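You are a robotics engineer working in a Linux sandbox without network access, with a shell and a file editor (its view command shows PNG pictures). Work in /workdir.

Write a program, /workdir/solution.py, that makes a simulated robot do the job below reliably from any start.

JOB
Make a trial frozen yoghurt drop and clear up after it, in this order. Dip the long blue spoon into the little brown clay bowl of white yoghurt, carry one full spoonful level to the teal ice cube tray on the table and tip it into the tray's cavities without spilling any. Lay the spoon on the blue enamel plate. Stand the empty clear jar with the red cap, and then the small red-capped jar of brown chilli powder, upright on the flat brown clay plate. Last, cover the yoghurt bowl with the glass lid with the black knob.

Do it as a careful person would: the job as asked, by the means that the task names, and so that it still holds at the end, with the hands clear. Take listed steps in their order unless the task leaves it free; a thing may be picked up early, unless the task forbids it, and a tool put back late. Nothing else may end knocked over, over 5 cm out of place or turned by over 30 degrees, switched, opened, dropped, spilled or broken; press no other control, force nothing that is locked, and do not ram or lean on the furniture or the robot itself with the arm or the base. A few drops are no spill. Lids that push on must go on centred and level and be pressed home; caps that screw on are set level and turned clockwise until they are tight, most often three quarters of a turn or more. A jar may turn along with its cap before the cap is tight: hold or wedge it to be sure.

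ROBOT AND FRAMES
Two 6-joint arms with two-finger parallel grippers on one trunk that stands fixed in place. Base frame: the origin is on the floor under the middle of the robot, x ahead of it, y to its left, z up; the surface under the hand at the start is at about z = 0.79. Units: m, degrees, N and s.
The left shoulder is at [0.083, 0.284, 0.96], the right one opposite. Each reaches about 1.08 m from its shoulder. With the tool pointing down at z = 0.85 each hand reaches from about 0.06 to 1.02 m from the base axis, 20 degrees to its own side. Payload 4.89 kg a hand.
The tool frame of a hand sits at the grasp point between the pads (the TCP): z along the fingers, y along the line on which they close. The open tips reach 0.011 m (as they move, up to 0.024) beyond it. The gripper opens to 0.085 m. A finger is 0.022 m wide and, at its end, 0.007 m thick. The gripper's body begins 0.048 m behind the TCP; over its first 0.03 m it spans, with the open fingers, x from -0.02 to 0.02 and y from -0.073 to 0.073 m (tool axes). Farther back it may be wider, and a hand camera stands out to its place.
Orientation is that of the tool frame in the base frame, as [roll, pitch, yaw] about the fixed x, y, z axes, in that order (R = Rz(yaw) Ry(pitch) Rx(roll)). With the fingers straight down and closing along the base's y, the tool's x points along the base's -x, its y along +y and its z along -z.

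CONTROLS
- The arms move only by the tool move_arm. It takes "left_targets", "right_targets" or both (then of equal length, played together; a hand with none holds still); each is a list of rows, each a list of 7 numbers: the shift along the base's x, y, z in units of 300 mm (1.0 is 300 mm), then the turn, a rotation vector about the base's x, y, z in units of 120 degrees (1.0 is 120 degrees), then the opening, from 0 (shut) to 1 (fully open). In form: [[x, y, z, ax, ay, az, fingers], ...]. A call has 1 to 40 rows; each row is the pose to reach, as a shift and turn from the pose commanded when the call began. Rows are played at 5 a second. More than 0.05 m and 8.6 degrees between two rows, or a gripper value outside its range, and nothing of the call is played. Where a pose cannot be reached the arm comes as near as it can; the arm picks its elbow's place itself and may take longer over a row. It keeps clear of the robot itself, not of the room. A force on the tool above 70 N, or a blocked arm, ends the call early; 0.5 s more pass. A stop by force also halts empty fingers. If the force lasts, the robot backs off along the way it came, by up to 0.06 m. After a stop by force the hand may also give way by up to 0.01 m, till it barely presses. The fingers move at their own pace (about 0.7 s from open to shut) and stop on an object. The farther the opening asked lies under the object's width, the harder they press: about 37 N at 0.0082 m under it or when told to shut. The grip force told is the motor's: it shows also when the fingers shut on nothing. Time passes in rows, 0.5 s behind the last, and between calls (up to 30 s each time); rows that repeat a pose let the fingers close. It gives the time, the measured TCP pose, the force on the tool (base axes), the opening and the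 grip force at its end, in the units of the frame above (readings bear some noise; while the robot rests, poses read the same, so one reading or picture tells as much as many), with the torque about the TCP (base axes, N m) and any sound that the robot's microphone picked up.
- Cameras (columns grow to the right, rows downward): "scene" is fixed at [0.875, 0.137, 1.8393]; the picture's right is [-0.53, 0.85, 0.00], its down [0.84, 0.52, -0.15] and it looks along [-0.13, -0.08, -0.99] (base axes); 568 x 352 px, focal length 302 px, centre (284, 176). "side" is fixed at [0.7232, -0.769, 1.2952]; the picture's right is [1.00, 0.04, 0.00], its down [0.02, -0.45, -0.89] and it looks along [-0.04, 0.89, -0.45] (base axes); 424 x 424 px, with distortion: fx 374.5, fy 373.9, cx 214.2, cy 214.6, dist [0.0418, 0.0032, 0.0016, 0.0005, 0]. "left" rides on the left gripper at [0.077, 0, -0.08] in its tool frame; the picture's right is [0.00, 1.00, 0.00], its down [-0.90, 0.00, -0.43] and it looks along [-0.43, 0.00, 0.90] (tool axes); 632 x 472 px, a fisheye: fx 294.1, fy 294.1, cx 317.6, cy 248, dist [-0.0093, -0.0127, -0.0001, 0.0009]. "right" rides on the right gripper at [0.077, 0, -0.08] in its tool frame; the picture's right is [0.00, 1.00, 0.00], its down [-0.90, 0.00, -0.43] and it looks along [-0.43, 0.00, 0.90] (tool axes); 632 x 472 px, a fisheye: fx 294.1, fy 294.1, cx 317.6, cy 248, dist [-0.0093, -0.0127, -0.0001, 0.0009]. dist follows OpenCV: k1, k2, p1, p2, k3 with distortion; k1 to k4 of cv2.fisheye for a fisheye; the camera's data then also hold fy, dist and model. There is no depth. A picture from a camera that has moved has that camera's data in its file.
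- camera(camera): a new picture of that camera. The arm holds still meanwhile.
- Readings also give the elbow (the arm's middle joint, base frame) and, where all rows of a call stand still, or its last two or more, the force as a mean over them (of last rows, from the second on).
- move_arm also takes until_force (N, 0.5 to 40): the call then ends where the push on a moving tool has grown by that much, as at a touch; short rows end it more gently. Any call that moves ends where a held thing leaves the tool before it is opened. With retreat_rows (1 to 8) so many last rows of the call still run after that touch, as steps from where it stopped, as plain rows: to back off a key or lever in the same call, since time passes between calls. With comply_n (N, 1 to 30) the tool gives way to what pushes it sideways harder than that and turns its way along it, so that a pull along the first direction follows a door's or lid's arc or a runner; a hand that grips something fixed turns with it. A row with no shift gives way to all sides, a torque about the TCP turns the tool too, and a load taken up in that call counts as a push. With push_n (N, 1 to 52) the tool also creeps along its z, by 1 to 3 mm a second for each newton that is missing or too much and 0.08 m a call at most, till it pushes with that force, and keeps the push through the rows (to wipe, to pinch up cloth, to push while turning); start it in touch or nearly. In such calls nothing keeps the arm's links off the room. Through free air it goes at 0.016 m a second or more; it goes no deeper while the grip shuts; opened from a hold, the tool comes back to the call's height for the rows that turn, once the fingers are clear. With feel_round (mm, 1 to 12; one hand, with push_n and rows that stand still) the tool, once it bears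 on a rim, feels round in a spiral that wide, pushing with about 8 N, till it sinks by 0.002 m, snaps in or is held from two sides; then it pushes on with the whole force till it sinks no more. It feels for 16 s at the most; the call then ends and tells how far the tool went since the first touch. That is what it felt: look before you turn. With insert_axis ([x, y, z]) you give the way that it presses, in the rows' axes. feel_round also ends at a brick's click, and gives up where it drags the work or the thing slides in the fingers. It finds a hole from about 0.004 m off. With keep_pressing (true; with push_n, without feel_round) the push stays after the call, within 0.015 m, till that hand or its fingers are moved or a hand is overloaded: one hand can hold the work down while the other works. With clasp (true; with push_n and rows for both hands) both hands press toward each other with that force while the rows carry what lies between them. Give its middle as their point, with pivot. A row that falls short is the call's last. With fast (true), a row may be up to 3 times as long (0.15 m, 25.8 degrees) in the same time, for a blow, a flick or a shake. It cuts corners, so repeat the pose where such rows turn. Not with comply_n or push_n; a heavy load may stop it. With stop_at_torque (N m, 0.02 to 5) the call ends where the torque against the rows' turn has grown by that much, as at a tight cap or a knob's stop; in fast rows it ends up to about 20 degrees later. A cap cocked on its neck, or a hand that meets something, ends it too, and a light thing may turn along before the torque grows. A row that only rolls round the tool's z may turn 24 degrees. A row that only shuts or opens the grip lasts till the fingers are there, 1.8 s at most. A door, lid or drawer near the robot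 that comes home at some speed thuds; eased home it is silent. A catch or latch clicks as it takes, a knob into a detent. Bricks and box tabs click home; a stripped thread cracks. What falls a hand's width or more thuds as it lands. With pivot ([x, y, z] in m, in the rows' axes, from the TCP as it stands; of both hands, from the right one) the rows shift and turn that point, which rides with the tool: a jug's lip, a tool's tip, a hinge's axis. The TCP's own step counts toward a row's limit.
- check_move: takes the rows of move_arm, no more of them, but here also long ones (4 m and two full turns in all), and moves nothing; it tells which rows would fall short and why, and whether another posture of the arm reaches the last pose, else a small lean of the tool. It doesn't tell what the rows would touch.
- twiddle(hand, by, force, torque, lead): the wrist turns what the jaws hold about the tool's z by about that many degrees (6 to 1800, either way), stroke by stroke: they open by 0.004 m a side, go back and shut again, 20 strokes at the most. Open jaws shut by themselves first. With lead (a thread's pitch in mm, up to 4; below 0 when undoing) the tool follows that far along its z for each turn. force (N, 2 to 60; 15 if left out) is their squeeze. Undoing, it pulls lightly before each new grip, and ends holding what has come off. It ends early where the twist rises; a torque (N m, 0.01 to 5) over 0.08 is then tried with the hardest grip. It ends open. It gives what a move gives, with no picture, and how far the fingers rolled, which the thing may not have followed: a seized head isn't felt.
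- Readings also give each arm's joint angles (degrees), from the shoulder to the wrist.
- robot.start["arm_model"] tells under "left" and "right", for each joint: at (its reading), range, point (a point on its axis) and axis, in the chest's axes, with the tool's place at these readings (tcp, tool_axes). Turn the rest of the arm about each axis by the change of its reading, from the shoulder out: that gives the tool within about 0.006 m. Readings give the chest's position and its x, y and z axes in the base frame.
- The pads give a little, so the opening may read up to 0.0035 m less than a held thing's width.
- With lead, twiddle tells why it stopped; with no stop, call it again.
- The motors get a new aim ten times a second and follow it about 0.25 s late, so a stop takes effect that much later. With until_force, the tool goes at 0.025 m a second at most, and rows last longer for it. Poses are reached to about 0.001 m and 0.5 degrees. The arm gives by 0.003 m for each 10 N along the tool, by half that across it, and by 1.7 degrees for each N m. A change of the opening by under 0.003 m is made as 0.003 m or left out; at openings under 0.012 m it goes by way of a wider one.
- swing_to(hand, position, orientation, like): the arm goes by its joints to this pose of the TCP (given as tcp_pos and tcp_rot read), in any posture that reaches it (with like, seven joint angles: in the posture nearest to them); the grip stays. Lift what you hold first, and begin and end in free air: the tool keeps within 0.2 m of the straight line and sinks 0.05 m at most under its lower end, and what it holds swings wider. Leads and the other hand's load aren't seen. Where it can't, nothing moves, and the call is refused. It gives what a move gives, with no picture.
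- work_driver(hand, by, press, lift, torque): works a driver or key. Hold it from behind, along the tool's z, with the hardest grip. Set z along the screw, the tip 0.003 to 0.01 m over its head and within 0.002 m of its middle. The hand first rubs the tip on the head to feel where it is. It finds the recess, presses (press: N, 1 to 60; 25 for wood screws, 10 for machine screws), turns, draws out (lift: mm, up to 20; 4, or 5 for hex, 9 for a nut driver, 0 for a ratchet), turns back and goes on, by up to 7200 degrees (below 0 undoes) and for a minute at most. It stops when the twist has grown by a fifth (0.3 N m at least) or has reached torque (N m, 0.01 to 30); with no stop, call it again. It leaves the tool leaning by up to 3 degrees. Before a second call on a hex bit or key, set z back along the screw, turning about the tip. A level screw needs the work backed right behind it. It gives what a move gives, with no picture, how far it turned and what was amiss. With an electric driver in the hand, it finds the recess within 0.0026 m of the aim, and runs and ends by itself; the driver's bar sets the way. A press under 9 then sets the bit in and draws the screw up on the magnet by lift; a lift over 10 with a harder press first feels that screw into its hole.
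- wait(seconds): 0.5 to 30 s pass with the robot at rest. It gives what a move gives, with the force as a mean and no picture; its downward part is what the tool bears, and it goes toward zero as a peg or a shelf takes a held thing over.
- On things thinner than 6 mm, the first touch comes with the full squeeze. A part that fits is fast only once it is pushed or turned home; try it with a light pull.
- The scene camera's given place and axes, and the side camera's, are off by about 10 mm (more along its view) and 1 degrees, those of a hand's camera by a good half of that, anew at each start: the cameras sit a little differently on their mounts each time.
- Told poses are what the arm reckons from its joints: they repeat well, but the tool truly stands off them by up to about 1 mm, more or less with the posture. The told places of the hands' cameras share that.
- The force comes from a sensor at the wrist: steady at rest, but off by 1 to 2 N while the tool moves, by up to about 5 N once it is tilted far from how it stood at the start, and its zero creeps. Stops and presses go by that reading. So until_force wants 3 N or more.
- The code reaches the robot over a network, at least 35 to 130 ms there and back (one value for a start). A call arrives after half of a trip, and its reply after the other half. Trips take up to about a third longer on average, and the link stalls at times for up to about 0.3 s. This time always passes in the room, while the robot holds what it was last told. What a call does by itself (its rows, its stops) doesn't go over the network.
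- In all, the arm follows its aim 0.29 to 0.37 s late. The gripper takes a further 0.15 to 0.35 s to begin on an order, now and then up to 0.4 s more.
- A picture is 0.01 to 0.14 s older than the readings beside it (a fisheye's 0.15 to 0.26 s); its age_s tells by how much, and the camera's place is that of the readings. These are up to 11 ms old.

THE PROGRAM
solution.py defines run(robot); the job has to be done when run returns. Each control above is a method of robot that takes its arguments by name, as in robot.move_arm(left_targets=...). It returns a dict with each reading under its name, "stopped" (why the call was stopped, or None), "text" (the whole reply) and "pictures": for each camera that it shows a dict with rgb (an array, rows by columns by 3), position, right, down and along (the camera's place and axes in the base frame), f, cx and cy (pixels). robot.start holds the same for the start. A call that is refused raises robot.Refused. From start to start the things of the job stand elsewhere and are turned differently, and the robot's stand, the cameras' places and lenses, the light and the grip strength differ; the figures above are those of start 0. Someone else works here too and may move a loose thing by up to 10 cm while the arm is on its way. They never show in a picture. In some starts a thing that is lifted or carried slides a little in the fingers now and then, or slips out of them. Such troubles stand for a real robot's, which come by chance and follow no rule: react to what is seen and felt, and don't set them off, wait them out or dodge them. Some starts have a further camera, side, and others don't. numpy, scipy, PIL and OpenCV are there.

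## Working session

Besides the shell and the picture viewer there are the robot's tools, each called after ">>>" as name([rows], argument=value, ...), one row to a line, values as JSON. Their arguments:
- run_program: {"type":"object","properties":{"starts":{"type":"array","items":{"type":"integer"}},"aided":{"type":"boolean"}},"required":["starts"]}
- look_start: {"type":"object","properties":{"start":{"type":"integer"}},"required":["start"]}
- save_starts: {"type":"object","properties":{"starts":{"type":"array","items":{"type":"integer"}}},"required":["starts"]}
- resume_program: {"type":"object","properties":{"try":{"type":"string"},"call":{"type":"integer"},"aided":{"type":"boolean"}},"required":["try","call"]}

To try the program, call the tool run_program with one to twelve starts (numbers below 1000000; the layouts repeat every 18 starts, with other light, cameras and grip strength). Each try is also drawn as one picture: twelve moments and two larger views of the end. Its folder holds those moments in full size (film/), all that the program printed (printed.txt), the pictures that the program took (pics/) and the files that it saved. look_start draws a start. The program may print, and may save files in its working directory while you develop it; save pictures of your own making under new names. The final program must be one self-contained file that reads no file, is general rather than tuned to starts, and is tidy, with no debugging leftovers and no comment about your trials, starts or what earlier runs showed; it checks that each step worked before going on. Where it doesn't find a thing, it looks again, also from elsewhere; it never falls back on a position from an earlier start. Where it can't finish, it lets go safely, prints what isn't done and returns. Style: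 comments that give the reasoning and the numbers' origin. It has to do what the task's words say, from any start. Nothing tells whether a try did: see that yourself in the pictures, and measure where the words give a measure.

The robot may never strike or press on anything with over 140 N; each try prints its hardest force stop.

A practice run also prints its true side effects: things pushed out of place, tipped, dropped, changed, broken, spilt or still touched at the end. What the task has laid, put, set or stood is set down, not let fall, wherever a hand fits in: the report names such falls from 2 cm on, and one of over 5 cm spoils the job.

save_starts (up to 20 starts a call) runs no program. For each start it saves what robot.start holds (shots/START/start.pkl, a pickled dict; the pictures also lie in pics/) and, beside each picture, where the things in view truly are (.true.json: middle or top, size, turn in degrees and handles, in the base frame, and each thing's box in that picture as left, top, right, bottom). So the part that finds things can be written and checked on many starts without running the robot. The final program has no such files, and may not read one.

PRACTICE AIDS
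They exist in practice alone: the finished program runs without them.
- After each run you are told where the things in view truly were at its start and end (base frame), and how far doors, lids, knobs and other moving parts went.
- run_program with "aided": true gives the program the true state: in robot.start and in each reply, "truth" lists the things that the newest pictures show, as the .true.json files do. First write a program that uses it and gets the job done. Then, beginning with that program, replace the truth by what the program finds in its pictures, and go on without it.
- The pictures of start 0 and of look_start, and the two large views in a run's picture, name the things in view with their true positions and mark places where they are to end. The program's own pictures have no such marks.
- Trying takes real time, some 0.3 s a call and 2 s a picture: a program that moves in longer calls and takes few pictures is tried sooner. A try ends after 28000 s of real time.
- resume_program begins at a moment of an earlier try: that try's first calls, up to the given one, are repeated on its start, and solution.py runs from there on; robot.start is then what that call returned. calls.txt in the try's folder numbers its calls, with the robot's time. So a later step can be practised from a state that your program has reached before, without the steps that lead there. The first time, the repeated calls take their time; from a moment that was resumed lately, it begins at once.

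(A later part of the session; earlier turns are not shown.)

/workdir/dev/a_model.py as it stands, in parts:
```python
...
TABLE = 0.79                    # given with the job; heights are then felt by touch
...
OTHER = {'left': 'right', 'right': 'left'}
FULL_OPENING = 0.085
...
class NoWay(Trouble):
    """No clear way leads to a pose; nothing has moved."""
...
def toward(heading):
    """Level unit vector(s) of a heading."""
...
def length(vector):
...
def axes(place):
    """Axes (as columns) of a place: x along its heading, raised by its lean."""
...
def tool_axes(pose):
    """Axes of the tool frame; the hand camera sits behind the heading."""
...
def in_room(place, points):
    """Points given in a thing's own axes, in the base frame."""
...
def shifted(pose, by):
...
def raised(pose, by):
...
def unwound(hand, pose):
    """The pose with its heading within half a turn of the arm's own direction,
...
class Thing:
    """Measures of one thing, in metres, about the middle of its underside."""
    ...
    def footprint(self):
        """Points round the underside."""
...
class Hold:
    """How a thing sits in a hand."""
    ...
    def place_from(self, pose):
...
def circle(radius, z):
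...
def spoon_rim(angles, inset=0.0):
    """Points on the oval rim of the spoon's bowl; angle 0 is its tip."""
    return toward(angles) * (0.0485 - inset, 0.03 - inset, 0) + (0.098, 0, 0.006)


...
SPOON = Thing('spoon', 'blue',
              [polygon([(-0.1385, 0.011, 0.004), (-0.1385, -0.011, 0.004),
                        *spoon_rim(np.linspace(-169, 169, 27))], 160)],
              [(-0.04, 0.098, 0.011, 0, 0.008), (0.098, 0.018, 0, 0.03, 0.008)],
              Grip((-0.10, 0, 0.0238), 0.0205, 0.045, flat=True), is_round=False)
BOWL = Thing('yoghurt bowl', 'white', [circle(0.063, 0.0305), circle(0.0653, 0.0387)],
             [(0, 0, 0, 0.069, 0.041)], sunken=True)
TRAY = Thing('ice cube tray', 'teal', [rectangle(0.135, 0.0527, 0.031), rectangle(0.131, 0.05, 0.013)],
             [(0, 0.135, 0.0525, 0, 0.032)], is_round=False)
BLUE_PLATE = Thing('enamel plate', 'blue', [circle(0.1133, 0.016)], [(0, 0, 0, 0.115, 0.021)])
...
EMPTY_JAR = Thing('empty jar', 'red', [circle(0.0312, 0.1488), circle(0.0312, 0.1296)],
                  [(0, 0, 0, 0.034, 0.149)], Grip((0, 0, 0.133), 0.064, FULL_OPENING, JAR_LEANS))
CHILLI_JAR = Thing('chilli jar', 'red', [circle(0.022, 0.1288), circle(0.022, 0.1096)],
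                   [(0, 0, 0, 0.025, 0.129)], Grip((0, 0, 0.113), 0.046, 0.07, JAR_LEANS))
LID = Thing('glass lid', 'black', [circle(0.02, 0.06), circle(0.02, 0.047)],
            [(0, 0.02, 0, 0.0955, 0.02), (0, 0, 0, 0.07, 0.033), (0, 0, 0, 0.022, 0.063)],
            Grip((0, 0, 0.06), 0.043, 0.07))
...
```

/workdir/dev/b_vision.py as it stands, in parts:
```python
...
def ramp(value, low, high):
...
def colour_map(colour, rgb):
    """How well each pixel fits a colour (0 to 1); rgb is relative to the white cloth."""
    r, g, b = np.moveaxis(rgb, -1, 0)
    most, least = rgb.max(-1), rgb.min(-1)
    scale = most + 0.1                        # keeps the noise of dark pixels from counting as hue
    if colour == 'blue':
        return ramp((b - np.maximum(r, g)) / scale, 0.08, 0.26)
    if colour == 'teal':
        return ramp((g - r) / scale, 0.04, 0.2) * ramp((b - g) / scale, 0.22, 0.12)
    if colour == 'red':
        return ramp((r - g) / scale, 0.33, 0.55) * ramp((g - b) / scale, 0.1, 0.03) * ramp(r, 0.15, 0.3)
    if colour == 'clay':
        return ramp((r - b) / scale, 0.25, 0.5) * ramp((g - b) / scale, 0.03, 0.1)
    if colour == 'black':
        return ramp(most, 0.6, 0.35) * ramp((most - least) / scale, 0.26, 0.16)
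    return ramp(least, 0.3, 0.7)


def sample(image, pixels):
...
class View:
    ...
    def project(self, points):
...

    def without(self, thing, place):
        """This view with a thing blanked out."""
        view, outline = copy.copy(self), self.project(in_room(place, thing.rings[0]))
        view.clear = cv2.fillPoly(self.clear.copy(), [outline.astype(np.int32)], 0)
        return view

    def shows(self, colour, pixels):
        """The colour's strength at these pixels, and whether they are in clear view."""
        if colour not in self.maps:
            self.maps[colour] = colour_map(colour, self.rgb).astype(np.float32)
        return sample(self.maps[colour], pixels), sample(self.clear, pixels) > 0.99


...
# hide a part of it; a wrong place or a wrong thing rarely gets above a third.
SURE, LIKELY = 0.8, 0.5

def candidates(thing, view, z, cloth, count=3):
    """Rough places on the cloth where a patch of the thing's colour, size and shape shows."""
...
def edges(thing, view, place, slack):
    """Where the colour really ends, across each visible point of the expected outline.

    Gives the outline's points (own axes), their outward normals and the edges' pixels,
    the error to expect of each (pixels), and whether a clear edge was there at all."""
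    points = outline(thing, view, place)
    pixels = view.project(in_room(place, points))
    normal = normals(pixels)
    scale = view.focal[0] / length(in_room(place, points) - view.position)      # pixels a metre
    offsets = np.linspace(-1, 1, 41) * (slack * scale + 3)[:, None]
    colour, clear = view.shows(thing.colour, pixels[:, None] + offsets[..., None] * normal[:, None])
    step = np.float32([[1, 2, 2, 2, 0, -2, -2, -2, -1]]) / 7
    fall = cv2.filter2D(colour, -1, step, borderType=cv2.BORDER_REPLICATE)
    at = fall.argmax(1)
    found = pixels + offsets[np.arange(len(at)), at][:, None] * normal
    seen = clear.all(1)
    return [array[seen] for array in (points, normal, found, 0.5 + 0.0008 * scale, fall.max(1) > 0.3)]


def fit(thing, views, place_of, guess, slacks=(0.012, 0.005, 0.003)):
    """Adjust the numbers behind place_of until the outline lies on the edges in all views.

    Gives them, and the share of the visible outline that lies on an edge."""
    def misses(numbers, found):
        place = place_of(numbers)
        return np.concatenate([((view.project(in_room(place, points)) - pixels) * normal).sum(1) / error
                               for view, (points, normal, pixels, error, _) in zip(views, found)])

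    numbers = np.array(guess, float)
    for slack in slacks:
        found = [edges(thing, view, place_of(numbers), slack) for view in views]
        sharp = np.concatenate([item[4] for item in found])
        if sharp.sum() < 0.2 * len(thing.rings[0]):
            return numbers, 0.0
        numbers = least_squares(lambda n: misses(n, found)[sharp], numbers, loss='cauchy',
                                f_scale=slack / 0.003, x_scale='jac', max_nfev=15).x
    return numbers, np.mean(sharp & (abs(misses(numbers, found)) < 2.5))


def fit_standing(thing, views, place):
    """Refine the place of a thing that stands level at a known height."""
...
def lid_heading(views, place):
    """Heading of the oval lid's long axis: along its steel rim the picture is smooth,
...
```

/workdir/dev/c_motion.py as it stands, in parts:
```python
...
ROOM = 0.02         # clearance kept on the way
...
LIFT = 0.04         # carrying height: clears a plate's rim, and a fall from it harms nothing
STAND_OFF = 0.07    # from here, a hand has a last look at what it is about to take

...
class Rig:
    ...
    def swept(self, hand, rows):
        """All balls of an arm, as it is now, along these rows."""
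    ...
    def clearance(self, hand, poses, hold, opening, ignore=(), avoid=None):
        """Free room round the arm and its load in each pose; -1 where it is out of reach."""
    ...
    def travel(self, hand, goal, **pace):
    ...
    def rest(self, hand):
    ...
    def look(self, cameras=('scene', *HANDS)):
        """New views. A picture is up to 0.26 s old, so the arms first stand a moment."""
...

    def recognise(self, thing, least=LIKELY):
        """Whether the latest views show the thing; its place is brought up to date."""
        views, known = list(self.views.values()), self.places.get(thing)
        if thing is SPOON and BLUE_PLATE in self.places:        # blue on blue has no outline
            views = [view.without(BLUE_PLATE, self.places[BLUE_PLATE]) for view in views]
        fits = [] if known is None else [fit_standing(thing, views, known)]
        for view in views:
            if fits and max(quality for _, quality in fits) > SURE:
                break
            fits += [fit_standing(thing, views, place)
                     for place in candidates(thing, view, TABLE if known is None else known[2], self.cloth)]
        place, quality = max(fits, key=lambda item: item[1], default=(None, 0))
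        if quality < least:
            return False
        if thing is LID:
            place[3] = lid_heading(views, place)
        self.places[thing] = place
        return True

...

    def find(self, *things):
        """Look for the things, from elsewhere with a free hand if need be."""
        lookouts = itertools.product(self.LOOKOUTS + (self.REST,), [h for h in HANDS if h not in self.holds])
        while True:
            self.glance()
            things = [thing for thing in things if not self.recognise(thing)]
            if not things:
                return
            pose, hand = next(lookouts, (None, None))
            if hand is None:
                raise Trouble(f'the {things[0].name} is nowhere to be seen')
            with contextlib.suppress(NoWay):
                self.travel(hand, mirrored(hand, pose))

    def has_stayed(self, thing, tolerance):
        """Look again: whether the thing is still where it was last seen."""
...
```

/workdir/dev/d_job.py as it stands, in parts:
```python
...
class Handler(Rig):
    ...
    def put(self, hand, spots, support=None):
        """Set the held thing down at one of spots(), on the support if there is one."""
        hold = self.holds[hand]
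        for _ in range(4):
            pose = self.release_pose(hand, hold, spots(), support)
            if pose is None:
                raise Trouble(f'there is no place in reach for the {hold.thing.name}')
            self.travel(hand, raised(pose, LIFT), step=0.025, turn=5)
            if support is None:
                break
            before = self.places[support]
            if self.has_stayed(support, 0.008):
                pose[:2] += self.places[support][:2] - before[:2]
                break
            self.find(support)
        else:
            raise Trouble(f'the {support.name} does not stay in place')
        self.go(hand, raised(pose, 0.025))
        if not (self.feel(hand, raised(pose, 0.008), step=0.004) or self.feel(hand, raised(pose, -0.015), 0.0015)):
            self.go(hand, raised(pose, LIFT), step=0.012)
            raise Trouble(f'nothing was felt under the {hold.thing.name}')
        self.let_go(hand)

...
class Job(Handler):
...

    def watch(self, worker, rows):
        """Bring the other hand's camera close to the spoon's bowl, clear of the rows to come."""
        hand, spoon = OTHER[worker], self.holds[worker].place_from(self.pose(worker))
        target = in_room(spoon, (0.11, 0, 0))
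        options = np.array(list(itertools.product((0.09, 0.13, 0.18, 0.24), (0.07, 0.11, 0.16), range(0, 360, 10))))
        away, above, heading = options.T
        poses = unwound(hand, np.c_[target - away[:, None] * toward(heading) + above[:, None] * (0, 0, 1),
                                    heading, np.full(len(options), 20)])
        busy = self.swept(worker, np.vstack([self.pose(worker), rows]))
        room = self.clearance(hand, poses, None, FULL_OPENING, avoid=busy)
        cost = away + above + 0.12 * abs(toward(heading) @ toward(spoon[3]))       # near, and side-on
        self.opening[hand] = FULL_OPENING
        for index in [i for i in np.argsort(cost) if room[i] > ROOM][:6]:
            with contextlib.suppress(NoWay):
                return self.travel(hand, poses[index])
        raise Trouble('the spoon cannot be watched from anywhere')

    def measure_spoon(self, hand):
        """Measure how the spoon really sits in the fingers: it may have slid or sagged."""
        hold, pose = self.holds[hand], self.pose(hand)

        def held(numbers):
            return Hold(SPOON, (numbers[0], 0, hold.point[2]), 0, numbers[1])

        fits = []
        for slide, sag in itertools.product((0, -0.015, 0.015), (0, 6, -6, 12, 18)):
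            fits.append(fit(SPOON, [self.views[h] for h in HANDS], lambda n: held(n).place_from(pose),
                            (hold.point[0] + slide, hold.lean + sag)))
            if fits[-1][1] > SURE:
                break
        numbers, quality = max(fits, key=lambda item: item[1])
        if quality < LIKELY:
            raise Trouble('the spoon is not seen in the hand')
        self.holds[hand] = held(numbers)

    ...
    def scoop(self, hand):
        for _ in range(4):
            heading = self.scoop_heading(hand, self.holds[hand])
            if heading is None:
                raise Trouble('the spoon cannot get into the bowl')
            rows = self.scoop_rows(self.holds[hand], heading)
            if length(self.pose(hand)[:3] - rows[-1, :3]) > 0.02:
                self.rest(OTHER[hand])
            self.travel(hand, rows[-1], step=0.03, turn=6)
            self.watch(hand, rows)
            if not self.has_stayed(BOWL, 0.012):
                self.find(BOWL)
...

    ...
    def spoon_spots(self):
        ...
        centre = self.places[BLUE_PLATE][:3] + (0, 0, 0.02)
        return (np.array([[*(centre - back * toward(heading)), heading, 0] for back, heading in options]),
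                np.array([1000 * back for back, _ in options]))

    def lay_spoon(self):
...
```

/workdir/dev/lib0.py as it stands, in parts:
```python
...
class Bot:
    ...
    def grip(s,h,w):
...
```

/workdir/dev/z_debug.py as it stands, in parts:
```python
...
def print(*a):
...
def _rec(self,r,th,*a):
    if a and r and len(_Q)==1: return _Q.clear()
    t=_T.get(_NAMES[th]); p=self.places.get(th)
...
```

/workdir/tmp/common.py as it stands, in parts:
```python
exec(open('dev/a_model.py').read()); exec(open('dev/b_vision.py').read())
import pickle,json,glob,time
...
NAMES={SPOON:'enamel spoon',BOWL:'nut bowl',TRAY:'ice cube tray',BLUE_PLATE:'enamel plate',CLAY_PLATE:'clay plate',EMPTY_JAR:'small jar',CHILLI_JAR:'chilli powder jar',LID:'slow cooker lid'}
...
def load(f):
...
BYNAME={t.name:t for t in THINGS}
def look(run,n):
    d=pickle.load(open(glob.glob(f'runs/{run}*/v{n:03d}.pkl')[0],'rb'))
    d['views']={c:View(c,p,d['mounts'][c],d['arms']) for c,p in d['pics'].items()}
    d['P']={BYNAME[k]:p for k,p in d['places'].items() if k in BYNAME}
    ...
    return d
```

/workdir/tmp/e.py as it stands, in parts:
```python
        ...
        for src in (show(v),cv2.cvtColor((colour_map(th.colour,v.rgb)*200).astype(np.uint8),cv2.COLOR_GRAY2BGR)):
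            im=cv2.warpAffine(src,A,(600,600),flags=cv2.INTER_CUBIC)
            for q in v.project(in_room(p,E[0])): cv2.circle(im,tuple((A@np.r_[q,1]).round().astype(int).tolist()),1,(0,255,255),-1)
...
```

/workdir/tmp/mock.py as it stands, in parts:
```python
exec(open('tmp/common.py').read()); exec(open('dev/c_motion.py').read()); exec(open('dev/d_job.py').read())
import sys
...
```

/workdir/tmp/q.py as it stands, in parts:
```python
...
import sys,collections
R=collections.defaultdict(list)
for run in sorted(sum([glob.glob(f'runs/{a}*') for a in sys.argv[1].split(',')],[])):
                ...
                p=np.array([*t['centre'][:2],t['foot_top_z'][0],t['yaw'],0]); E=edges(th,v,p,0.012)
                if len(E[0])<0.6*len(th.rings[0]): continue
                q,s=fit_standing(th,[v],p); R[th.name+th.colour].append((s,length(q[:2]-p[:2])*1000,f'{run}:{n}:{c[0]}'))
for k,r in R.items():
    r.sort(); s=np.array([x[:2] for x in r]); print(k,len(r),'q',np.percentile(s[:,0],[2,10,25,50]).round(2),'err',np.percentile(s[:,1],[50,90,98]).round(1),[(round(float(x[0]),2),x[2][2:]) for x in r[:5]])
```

View /workdir/tmp/m.png

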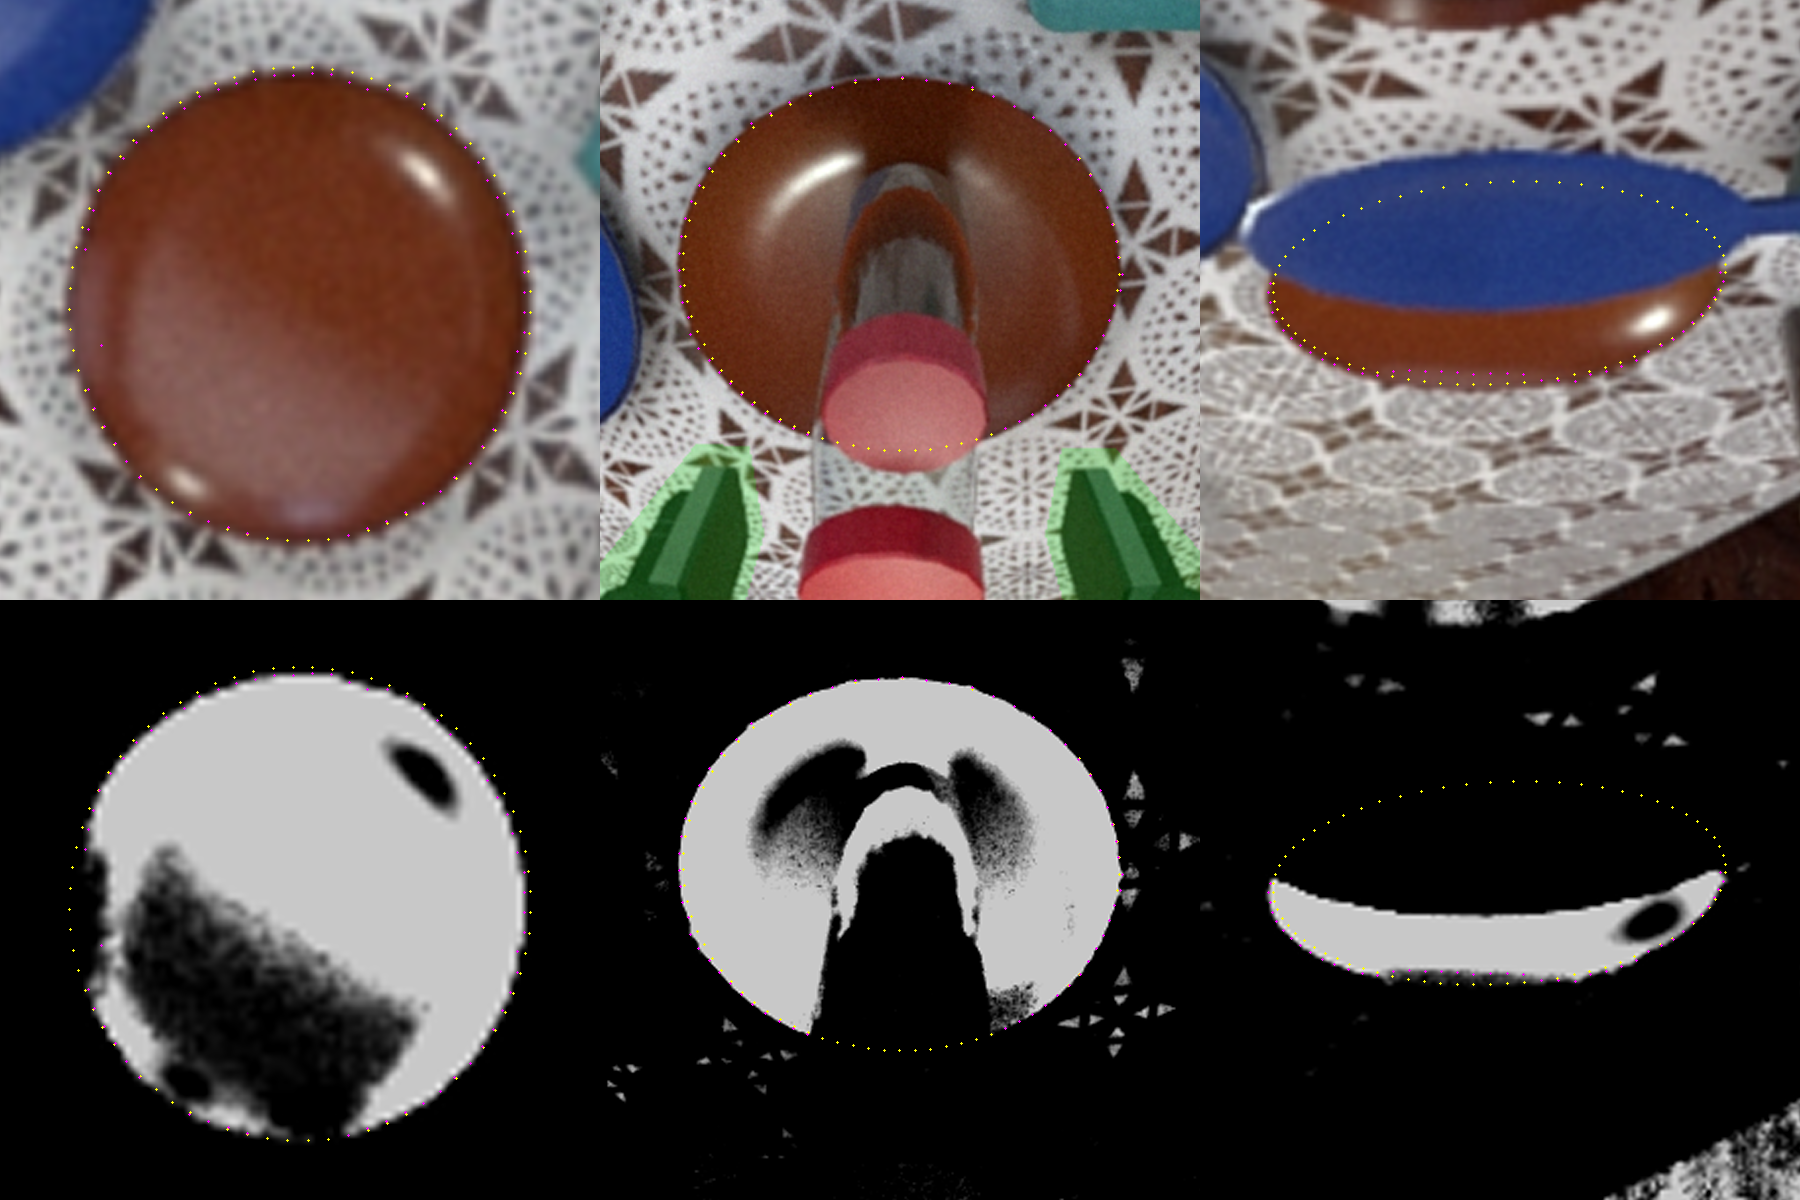

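```bash
cd /workdir; echo "Thing.__repr__=lambda s:s.name" >> tmp/common.py; cat > tmp/h.py <<'E'
# held things: model place vs truth
exec(open('tmp/common.py').read())
import sys
for run in sorted(glob.glob(f'runs/{sys.argv[1]}*')):
    last=None; out=[]
    for f in sorted(glob.glob(run+'/v*.pkl')):
        d=pickle.load(open(f,'rb'))
        for h,o in d['holds'].items():
            th=BYNAME[o[0]]; t=d['truth'][NAMES[th]]; p=Hold(th,th.grip.point,o[2],0 if th is SPOON else o[3]).place_from(d['arms'][h][0]); e=1000*(t['centre']-in_room(p,(0,0,t['size'][2]/2)))@axes(d['arms'][h][0]*(1,1,1,1,0))
            if last is None or last[0] is not th or length(e-last[1])>2.5: out.append(f"{int(f[-7:-4])}:{th.name[:5]}{e.round().astype(int).tolist()}t{t['tilt']}"); last=(th,e)
    print(run[5:],*out)
E
python tmp/h.py 022
python - <<'E'
s=open('dev/a_model.py').read()
s=s.replace("""TRAY = Thing(""","""BOWL_WALL = Thing('yoghurt bowl', 'clay', [circle(0.0685, 0.04), circle(0.065, 0.022), circle(0.052, 0.004)], [])
TRAY = Thing(""")
s=s.replace("+ (0.098, 0, 0.006)","+ (0.098, 0, 0.007)")
open('dev/a_model.py','w').write(s)

s=open('dev/b_vision.py').read()
a=s.index("    if colour == 'red':"); b=s.index("    if colour == 'black':")
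s=s[:a]+"""    # Glare pales the caps and the glazed clay, so a pale, bright red counts for either by half.
    pale = 0.55 * ramp((r - g) / scale, 0.08, 0.2) * ramp(r, 0.4, 0.55)
    orange = (g - b) / (g + 0.1)
    if colour == 'red':
        return np.maximum(ramp((r - g) / scale, 0.33, 0.55) * ramp(r, 0.15, 0.3), pale) * ramp(orange, 0.25, 0.12)
    if colour == 'clay':
        return np.maximum(ramp((r - b) / scale, 0.2, 0.5) * ramp(orange, 0, 0.15), pale)
"""+s[b:]
a=s.index("    def without("); b=s.index("    def shows(")
s=s[:a]+'''    def without(self, thing, place):
        """This view with a thing blanked out."""
        view = copy.copy(self)
        view.clear = self.clear.copy()
        for edge, (*_, top) in zip(np.split(thing.footprint(), len(thing.solids)), thing.solids):
            pixels = self.project(in_room(place, np.vstack([edge, raised(edge, top)])))
            cv2.fillConvexPoly(view.clear, cv2.convexHull(pixels.astype(np.int32)), 0)
        return view

'''+s[b:]
s=s.replace('''SURE, LIKELY = 0.8, 0.5''','''# A thing must be LIKELY to count as still there, and CONVINCING to count as found anew.
SURE, CONVINCING, LIKELY = 0.8, 0.7, 0.5''')
open('dev/b_vision.py','w').write(s)

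s=open('dev/c_motion.py').read()
a=s.index("    def recognise("); b=s.index("    def find(")
s=s[:a]+'''    def views_of(self, thing):
        """The latest views, less what the hands hold in front of the thing."""
        views = list(self.views.values())
        for hand, hold in self.holds.items():
            if hold.thing is not thing:
                views = [view.without(hold.thing, hold.place_from(self.pose(hand))) for view in views]
        if thing is SPOON and BLUE_PLATE in self.places:        # blue on blue has no outline
            views = [view.without(BLUE_PLATE, self.places[BLUE_PLATE]) for view in views]
        return views

    def recognise(self, thing):
        """Whether the latest views show the thing; its place is brought up to date."""
        views, known = self.views_of(thing), self.places.get(thing)
        place, quality = (None, 0) if known is None else fit_standing(thing, views, known)
        if thing is BOWL and known is not None and quality < LIKELY:
            place, quality = fit_standing(BOWL_WALL, views, known)      # all that shows under the lid
        for view in views:
            if quality < CONVINCING:
                fits = [fit_standing(thing, views, guess)
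                        for guess in candidates(thing, view, TABLE if known is None else known[2], self.cloth)]
                place, quality = max([item for item in fits if item[1] >= CONVINCING],
                                     key=lambda item: item[1], default=(place, quality))
        if quality < LIKELY:
            return False
        if thing is LID:
            place[3] = lid_heading(views, place)
        self.places[thing] = place
        return True

    def glance(self, *things):
        """Look from where the hands are: whether all these things are seen.
        The jars are followed too, as they are tall enough to get in a hand's way."""
        self.look()
        for jar in (EMPTY_JAR, CHILLI_JAR):
            if jar in self.places and jar not in things:
                self.recognise(jar)
        return all([self.recognise(thing) for thing in things])

    def watch(self, worker, rows, target, elevations):
        """Point the other hand's camera at a place, from nearby and from its side,
        at one of these angles above the level, clear of the worker's rows to come."""
        hand = OTHER[worker]
        options = list(itertools.product((0.2, 0.23, 0.27, 0.32, 0.38), elevations, range(0, 360, 10)))
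        away, elevation, heading = np.transpose(options)
        eyes = target[:3] - away[:, None] * axes(np.c_[np.zeros((len(away), 3)), heading, -elevation])[..., 0]
        poses = np.c_[eyes, heading, 58 - elevation]        # the camera then looks past the fingertips
        poses = unwound(hand, shifted(poses, -tool_axes(poses) @ HAND_CAMERA))
        busy = self.swept(worker, np.vstack([self.pose(worker), rows]))
        room = self.clearance(hand, poses, None, FULL_OPENING, avoid=busy)
        cost = away + 0.15 * abs(toward(heading) @ toward(target[3])) + 0.003 * abs(elevation - elevations[0])
        self.opening[hand] = FULL_OPENING
        for index in [i for i in np.argsort(cost) if room[i] > ROOM][:12]:
            with contextlib.suppress(NoWay):
                return self.travel(hand, poses[index])
        raise NoWay(f'the {hand} hand finds no place to watch from')

'''+s[b:]
s=s.replace("STAND_OFF = 0.07 ","HAND_CAMERA = (0.077, 0, -0.08)     # in the tool's axes\nSTAND_OFF = 0.07 ")
open('dev/c_motion.py','w').write(s)

s=open('dev/d_job.py').read()
a=s.index("    def watch("); b=s.index("    def measure_spoon(")
s=s[:a]+'''    def watch_spoon(self, hand, rows):
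        spoon = self.holds[hand].place_from(self.pose(hand))
        self.watch(hand, rows, np.r_[in_room(spoon, (0.1, 0, 0)), spoon[3:]], (30, 38, 46, 24))

'''+s[b:]
s=s.replace("self.watch(hand, rows)\n","self.watch_spoon(hand, rows)\n")
s=s.replace('''        hold = self.holds[hand]
        for _ in range(4):
            pose = self.release_pose''','''        hold, outset = self.holds[hand], self.pose(hand)
        for _ in range(4):
            pose = self.release_pose''')
s=s.replace('''            before = self.places[support]
            if self.has_stayed(support, 0.008):
                pose[:2] += self.places[support][:2] - before[:2]
                break
            self.find(support)
''','''            before = self.places[support]
            if hold.thing is LID:       # its glass mirrors the lights, so look under it
                self.watch(hand, pose, raised(before, 0.025), (14, 17, 20))
            if self.has_stayed(support, 0.008):
                break
            if self.places[support] is before:
                self.rest(OTHER[hand])
                self.travel(hand, outset, step=0.025, turn=5)
                self.find(support)
''')
s=s.replace('''        return (np.array([[*(centre - back * toward(heading)), heading, 0] for back, heading in options]),
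                np.array([1000 * back for back, _ in options]))
''','''        places = np.array([[*(centre - back * toward(heading)), heading, 0] for back, heading in options])
        # The handle's end should stay out from under the lid that is to come.
        to_bowl = length((places[:, :3] - 0.14 * toward(places[:, 3]) - self.places[BOWL][:3])[:, :2])
        return places, 1000 * (length(places[:, :3] - centre) + 2 * np.maximum(0.135 - to_bowl, 0))
''')
open('dev/d_job.py','w').write(s)
s=open('dev/z_debug.py').read()
s=s.replace("if a and r and len(_Q)==1: return _Q.clear()","if 'jar' in th.name and r and len(_Q)==1 and length(self.places[th][:2]-_L.get(th,0))<0.002: return _Q.clear()\n    if r: _L[th]=self.places[th][:2]").replace("_T={};","_L={}; _T={};")
open('dev/z_debug.py','w').write(s)
E
python tmp/q.py 021_start2,021_start4,022 "(CLAY_PLATE,EMPTY_JAR,CHILLI_JAR,BOWL_WALL)"; python tmp/mock.py "[0]" "range(18)" | paste - - | cut -c1-150
```

```text
022_start0 10:spoon[-1, 0, 1]t0 23:empty[0, 1, -1]t0 29:chill[-1, 1, 0]t0 35:glass[1, 1, -1]t0
022_start1 10:spoon[1, -1, -1]t0 11:spoon[1, 0, -6]t3 12:spoon[-2, 0, -5]t31 13:spoon[1, 0, -6]t0 14:spoon[0, 0, -10]t3 23:empty[-1, 0, 0]t0 29:chill[0, -1, -1]t0 35:glass[1, -1, 0]t0 43:glass[2, 0, -3]t0 54:glass[-1, -1, -7]t0
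yoghurt bowlclay 58 q [0.   0.   0.08 0.69] err [2.9 4.  5.9] [(0.0, '1_start2:5:s'), (0.0, '1_start4:5:s'), (0.0, '2_start0:11:s'), (0.0, '2_start0:12:s'), (0.0, '2_start0:13:s')]
clay plateclay 73 q [0.61 0.77 0.83 0.88] err [2.1 6.6 9.8] [(0.56, '2_start0:11:r'), (0.57, '2_start1:11:r'), (0.65, '2_start0:24:l'), (0.7, '2_start1:23:r'), (0.73, '2_start0:30:s')]
chilli jarred 48 q [0.5  0.63 0.71 0.85] err [1.8 3.3 6.6] [(0.49, '2_start0:34:s'), (0.5, '2_start0:33:s'), (0.61, '2_start0:13:s'), (0.61, '2_start0:9:s'), (0.62, '2_start0:10:s')]
empty jarred 51 q [0.53 0.64 0.89 0.96] err [2.1 3.8 4.4] [(0.5, '2_start0:28:s'), (0.53, '2_start0:27:s'), (0.58, '2_start0:34:s'), (0.61, '2_start0:33:s'), (0.63, '2_start1:22:r')]
0 0  The job is done.	    sim 221 cpu 1 9
0 1  The job is done.	    sim 229 cpu 1 9
0 2  The job is done.	    sim 219 cpu 1 9
0 3  The job is done.	    sim 215 cpu 1 9
0 4  The job is done.	    sim 222 cpu 1 9
0 5  The job is done.	    sim 217 cpu 1 9
0 6  The job is done.	    sim 215 cpu 1 9
0 7  The job is done.	    sim 221 cpu 1 9
0 8  The job is done.	    sim 220 cpu 1 9
0 9  The job is done.	    sim 234 cpu 1 9
0 10  The job is done.	    sim 232 cpu 1 9
0 11  The job is done.	    sim 221 cpu 1 9
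0 12  The job is done.	    sim 219 cpu 1 9
0 13  The job is done.	    sim 224 cpu 1 9
0 14  The job is done.	    sim 216 cpu 1 9
0 15  The job is done.	    sim 217 cpu 1 9
0 16  The job is done.	    sim 215 cpu 1 9
0 17  The job is done.	    sim 216 cpu 1 9
```

```bash
cd /workdir; python - <<'E'
s=open('dev/b_vision.py').read()
a=s.index("    # Glare pales"); b=s.index("    if colour == 'black':")
s=s[:a]+"""    # Glare pales the caps and the glazed clay, so their ramps begin low. Red has g <= b, brown g > b.
    brownish = ramp((g - b) / (g + 0.1), 0.1, 0.25)
    if colour == 'red':
        return ramp((r - g) / scale, 0.06, 0.58) * ramp(r, 0.15, 0.35) * (1 - brownish)
    if colour == 'clay':
        return ramp((r - b) / scale, 0.08, 0.5) * (0.7 + 0.3 * brownish)
"""+s[b:]
open('dev/b_vision.py','w').write(s)
E
python tmp/q.py 021_start2,021_start4,022 "(CLAY_PLATE,EMPTY_JAR,CHILLI_JAR,BOWL_WALL)"; sed -i 's/(600,600)/(400,400)/; s/z=300\//z=200\//; s/300-z/200-z/g' tmp/e.py; python tmp/e.py 022_start0 CHILLI_JAR 0.06 9:s 34:s 28:l 30:l >/dev/null
```

```text
yoghurt bowlclay 58 q [0.   0.   0.   0.53] err [2.3 3.8 6.1] [(0.0, '1_start2:5:s'), (0.0, '2_start0:11:s'), (0.0, '2_start0:12:s'), (0.0, '2_start0:13:s'), (0.0, '2_start0:14:s')]
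clay plateclay 73 q [0.52 0.69 0.74 0.82] err [1.9 6.6 8.9] [(0.42, '2_start0:11:r'), (0.49, '2_start1:11:r'), (0.56, '2_start1:23:r'), (0.63, '2_start1:24:r'), (0.64, '2_start1:27:l')]
chilli jarred 48 q [0.49 0.71 0.75 0.83] err [1.4 3.3 4.8] [(0.47, '2_start0:34:s'), (0.49, '2_start0:33:s'), (0.68, '2_start1:24:r'), (0.69, '2_start0:10:s'), (0.69, '2_start0:21:s')]
empty jarred 51 q [0.26 0.36 0.6  0.97] err [2.5 4.6 5. ] [(0.26, '2_start0:34:s'), (0.26, '2_start0:28:s'), (0.29, '2_start0:33:s'), (0.33, '2_start0:27:s'), (0.33, '2_start0:24:s')]
```

View /workdir/tmp/m.png

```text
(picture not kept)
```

```bash
cd /workdir; python - <<'E'
s=open('tmp/q.py').read()
s=s.replace("R=collections","F=collections.defaultdict(list); exec(sys.argv[3] if len(sys.argv)>3 else '')\nR=collections")
s=s.replace("                if len(E[0])<0.6","""                if n%4==2 and d['cloth'] is not None:
                    for g in candidates(th,v,p[2],d['cloth']):
                        q,s=fit_standing(th,[v],g)
                        if length(q[:2]-p[:2])>0.015: F[th.name+th.colour].append((round(float(s),2),f'{run[-1]}:{n}:{c[0]}',int(1000*length(q[:2]-p[:2]))))
                if len(E[0])<0.6""")
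s=s.replace("x[2][2:]) for x in r[:5]])","x[2][9:]) for x in r[:3]],'FALSE',sorted(F[k])[::-1][:3])")
open('tmp/q.py','w').write(s)
E
python tmp/q.py 021_start2,021_start4,022 THINGS; python - <<'E'
s=open('dev/b_vision.py').read()
a=s.index("    offsets = np.linspace(-1, 1, 41)"); b=s.index("def fit(thing")
s=s[:a]+'''    error = 0.5 + 0.0008 * scale                # half a pixel, and what the shapes leave out
    offsets = np.linspace(-1, 1, 41) * (slack * scale + 2.5)[:, None]

    def across(by):
        return pixels[:, None] + (offsets + by * error[:, None])[..., None] * normal[:, None]

    # The picture's own contrast places an edge; the colour on its two sides vouches for it.
    side = G1 if thing.sunken else G2
    (inside, clear), (outside, also_clear) = (view.shows(thing.colour, across(by)) for by in (-side, side))
    fall = cv2.blur(inside - outside, (3, 1))
    at = np.arange(len(fall)), (fall * length(sample(view.rgb, across(-1)) - sample(view.rgb, across(1)))).argmax(1)
    seen = (clear & also_clear).all(1)
    return [array[seen] for array in (points, normal, across(0)[at], error, fall[at] > 0.3)]


'''+s[b:]
open('dev/b_vision.py','w').write(s)
E
python tmp/q.py 021_start2,021_start4,022 THINGS "G1=1.2;G2=2" > tmp/a.txt & python tmp/q.py 021_start2,021_start4,022 THINGS "G1=2;G2=2.8" >tmp/b.txt; wait; cat tmp/a.txt; echo; cat tmp/b.txt
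```

```text
yoghurt bowlwhite 61 q [0.82 0.91 0.98 1.  ] err [1.8 2.9 3.7] [(0.82, '0:11:s'), (0.82, '1:11:s'), (0.83, '0:12:s')] FALSE [(0.65, '2:6:l', 293), (0.64, '0:34:r', 293), (0.63, '1:34:s', 429)]
enamel plateblue 67 q [0.78 0.92 0.97 0.97] err [2.9 3.6 5.5] [(0.74, '4:2:r'), (0.74, '4:1:r'), (0.88, '1:30:l')] FALSE [(0.39, '0:14:r', 593), (0.38, '1:14:r', 596), (0.0, '1:14:l', 495)]
glass lidblack 55 q [0.57 0.63 0.87 0.92] err [ 2.   5.1 16.7] [(0.53, '1:12:l'), (0.57, '4:1:l'), (0.58, '0:2:r')] FALSE [(0.9, '4:6:r', 574), (0.9, '0:14:l', 146), (0.89, '0:14:r', 503)]
spoonblue 34 q [0.87 0.98 0.99 1.  ] err [1.9 3.8 4.2] [(0.87, '0:2:l'), (0.88, '0:3:l'), (0.97, '0:6:r')] FALSE [(0.95, '2:6:l', 176), (0.38, '1:6:r', 194), (0.36, '4:6:r', 351)]
clay plateclay 73 q [0.52 0.69 0.74 0.82] err [1.9 6.6 8.9] [(0.42, '0:11:r'), (0.49, '1:11:r'), (0.56, '1:23:r')] FALSE [(1.0, '0:6:r', 15), (0.0, '1:30:s', 47), (0.0, '1:30:l', 273)]
ice cube trayteal 63 q [0.69 0.85 0.96 1.  ] err [1.3 5.1 7.8] [(0.66, '1:11:r'), (0.68, '0:11:r'), (0.7, '4:4:l')] FALSE [(0.71, '1:10:s', 29), (0.67, '0:6:l', 29), (0.65, '1:14:s', 48)]
chilli jarred 48 q [0.49 0.71 0.75 0.83] err [1.4 3.3 4.8] [(0.47, '0:34:s'), (0.49, '0:33:s'), (0.68, '1:24:r')] FALSE [(0.97, '0:22:s', 651), (0.62, '1:22:s', 639), (0.44, '1:22:r', 579)]
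empty jarred 51 q [0.26 0.36 0.6  0.97] err [2.5 4.6 5. ] [(0.26, '0:34:s'), (0.26, '0:28:s'), (0.29, '0:33:s')] FALSE [(0.61, '1:30:s', 73), (0.46, '0:34:s', 66), (0.36, '1:22:r', 50)]
yoghurt bowlwhite 60 q [0.85 0.94 0.99 1.  ] err [1.7 3.  3.7] [(0.82, '1:11:s'), (0.85, '1:12:s'), (0.85, '0:12:s')] FALSE [(0.7, '1:34:s', 429), (0.68, '0:22:s', 238), (0.64, '1:22:s', 524)]
enamel plateblue 67 q [0.75 0.9  0.96 0.97] err [2.9 4.  6.1] [(0.72, '4:1:r'), (0.74, '4:2:r'), (0.77, '0:29:l')] FALSE [(0.4, '1:14:r', 593), (0.38, '0:14:r', 590), (0.0, '1:14:l', 495)]
glass lidblack 53 q [0.59 0.67 0.86 0.99] err [ 2.3  5.2 16.5] [(0.58, '4:1:l'), (0.59, '1:12:l'), (0.61, '2:1:r')] FALSE [(1.0, '0:6:l', 596), (0.93, '0:14:r', 502), (0.91, '0:14:l', 145)]
spoonblue 34 q [0.86 0.96 0.98 0.99] err [1.9 3.8 4.1] [(0.85, '0:3:l'), (0.86, '0:2:l'), (0.95, '4:3:l')] FALSE [(0.89, '2:6:l', 190), (0.47, '4:6:r', 352), (0.38, '1:6:r', 194)]
clay plateclay 72 q [0.62 0.73 0.88 0.96] err [1.8 5.8 9.9] [(0.52, '1:23:r'), (0.6, '0:11:r'), (0.65, '1:27:l')] FALSE [(0.52, '0:30:l', 265), (0.47, '0:30:l', 265), (0.35, '1:30:l', 294)]
ice cube trayteal 62 q [0.73 0.84 0.94 1.  ] err [ 1.2  6.7 10. ] [(0.55, '1:11:r'), (0.71, '4:4:l'), (0.77, '0:6:l')] FALSE [(0.72, '1:10:s', 22), (0.67, '0:22:s', 18), (0.66, '0:14:s', 50)]
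chilli jarred 48 q [0.76 0.89 0.96 0.97] err [1.4 2.  5.3] [(0.76, '1:24:r'), (0.76, '0:34:s'), (0.81, '0:30:l')] FALSE [(1.0, '0:22:s', 651), (0.7, '1:22:s', 639), (0.6, '1:10:s', 224)]
empty jarred 49 q [0.93 0.97 0.97 0.99] err [2.4 2.9 4.6] [(0.48, '1:22:r'), (0.95, '0:24:s'), (0.96, '1:29:s')] FALSE [(0.81, '1:30:s', 76), (0.51, '0:10:s', 594), (0.5, '0:34:s', 63)]

yoghurt bowlwhite 59 q [0.84 0.91 0.97 1.  ] err [1.8 2.9 4. ] [(0.82, '1:11:s'), (0.83, '1:13:s'), (0.85, '1:12:s')] FALSE [(0.68, '1:34:s', 429), (0.68, '1:30:s', 366), (0.64, '0:18:l', 390)]
enamel plateblue 67 q [0.73 0.84 0.93 0.94] err [3.1 5.2 7. ] [(0.69, '4:2:r'), (0.72, '0:29:l'), (0.74, '4:1:r')] FALSE [(0.42, '0:14:r', 588), (0.39, '1:14:r', 594), (0.0, '1:14:l', 495)]
glass lidblack 53 q [0.64 0.67 0.87 0.97] err [ 2.2  5.3 16.4] [(0.6, '1:12:l'), (0.64, '0:1:r'), (0.64, '2:1:r')] FALSE [(1.0, '0:6:l', 594), (0.94, '0:14:l', 145), (0.93, '0:14:r', 502)]
spoonblue 34 q [0.8  0.89 0.91 0.95] err [1.7 4.1 4.3] [(0.74, '0:3:l'), (0.83, '0:2:l'), (0.86, '2:3:l')] FALSE [(0.53, '4:6:r', 350), (0.37, '1:6:r', 193), (0.33, '0:6:r', 193)]
ice cube trayteal 62 q [0.66 0.8  0.91 0.97] err [ 0.9  8.4 10.8] [(0.59, '1:11:r'), (0.64, '4:6:l'), (0.72, '4:4:l')] FALSE [(0.69, '1:10:s', 23), (0.64, '1:22:s', 24), (0.64, '1:14:s', 47)]
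clay plateclay 71 q [0.62 0.71 0.85 0.92] err [ 1.8  6.  10. ] [(0.6, '0:11:r'), (0.62, '1:23:r'), (0.62, '1:11:r')] FALSE [(0.54, '0:30:l', 264), (0.48, '0:30:l', 265), (0.4, '1:30:l', 293)]
chilli jarred 47 q [0.72 0.9  0.96 0.97] err [1.3 2.1 3.5] [(0.71, '1:24:r'), (0.72, '0:30:l'), (0.85, '0:34:s')] FALSE [(1.0, '0:22:s', 651), (0.69, '1:22:s', 638), (0.56, '1:18:s', 223)]
empty jarred 48 q [0.94 0.96 0.96 0.99] err [2.4 2.8 4.7] [(0.94, '1:11:s'), (0.94, '1:14:s'), (0.95, '0:24:s')] FALSE [(0.81, '1:30:s', 76), (0.56, '0:18:s', 594), (0.54, '0:30:s', 711)]
```

```bash
cd /workdir; sed -i 's/side = G1 if thing.sunken else G2/side = 1.2 if thing.sunken else 2.0         # the rim round a sunken colour is narrow/' dev/b_vision.py; python tmp/e.py 022_start1 TRAY 0.16 11:r 14:r 11:l >/dev/null; cp tmp/m.png tmp/m1.png; sed -i "s/d\['views'\]={c:View(c,p,d\['mounts'\]\[c\]/M=d['mounts'] if n>5 else look(run,6)['mounts']; d['views']={c:View(c,p,M[c]/" tmp/common.py; python tmp/e.py 021_start4 BLUE_PLATE 0.16 2:r >/dev/null;  python -c "
import cv2,numpy as np; cv2.imwrite('tmp/m.png',np.hstack([cv2.imread('tmp/m1.png'),cv2.imread('tmp/m.png')]))"
```

```text
(no output)
```

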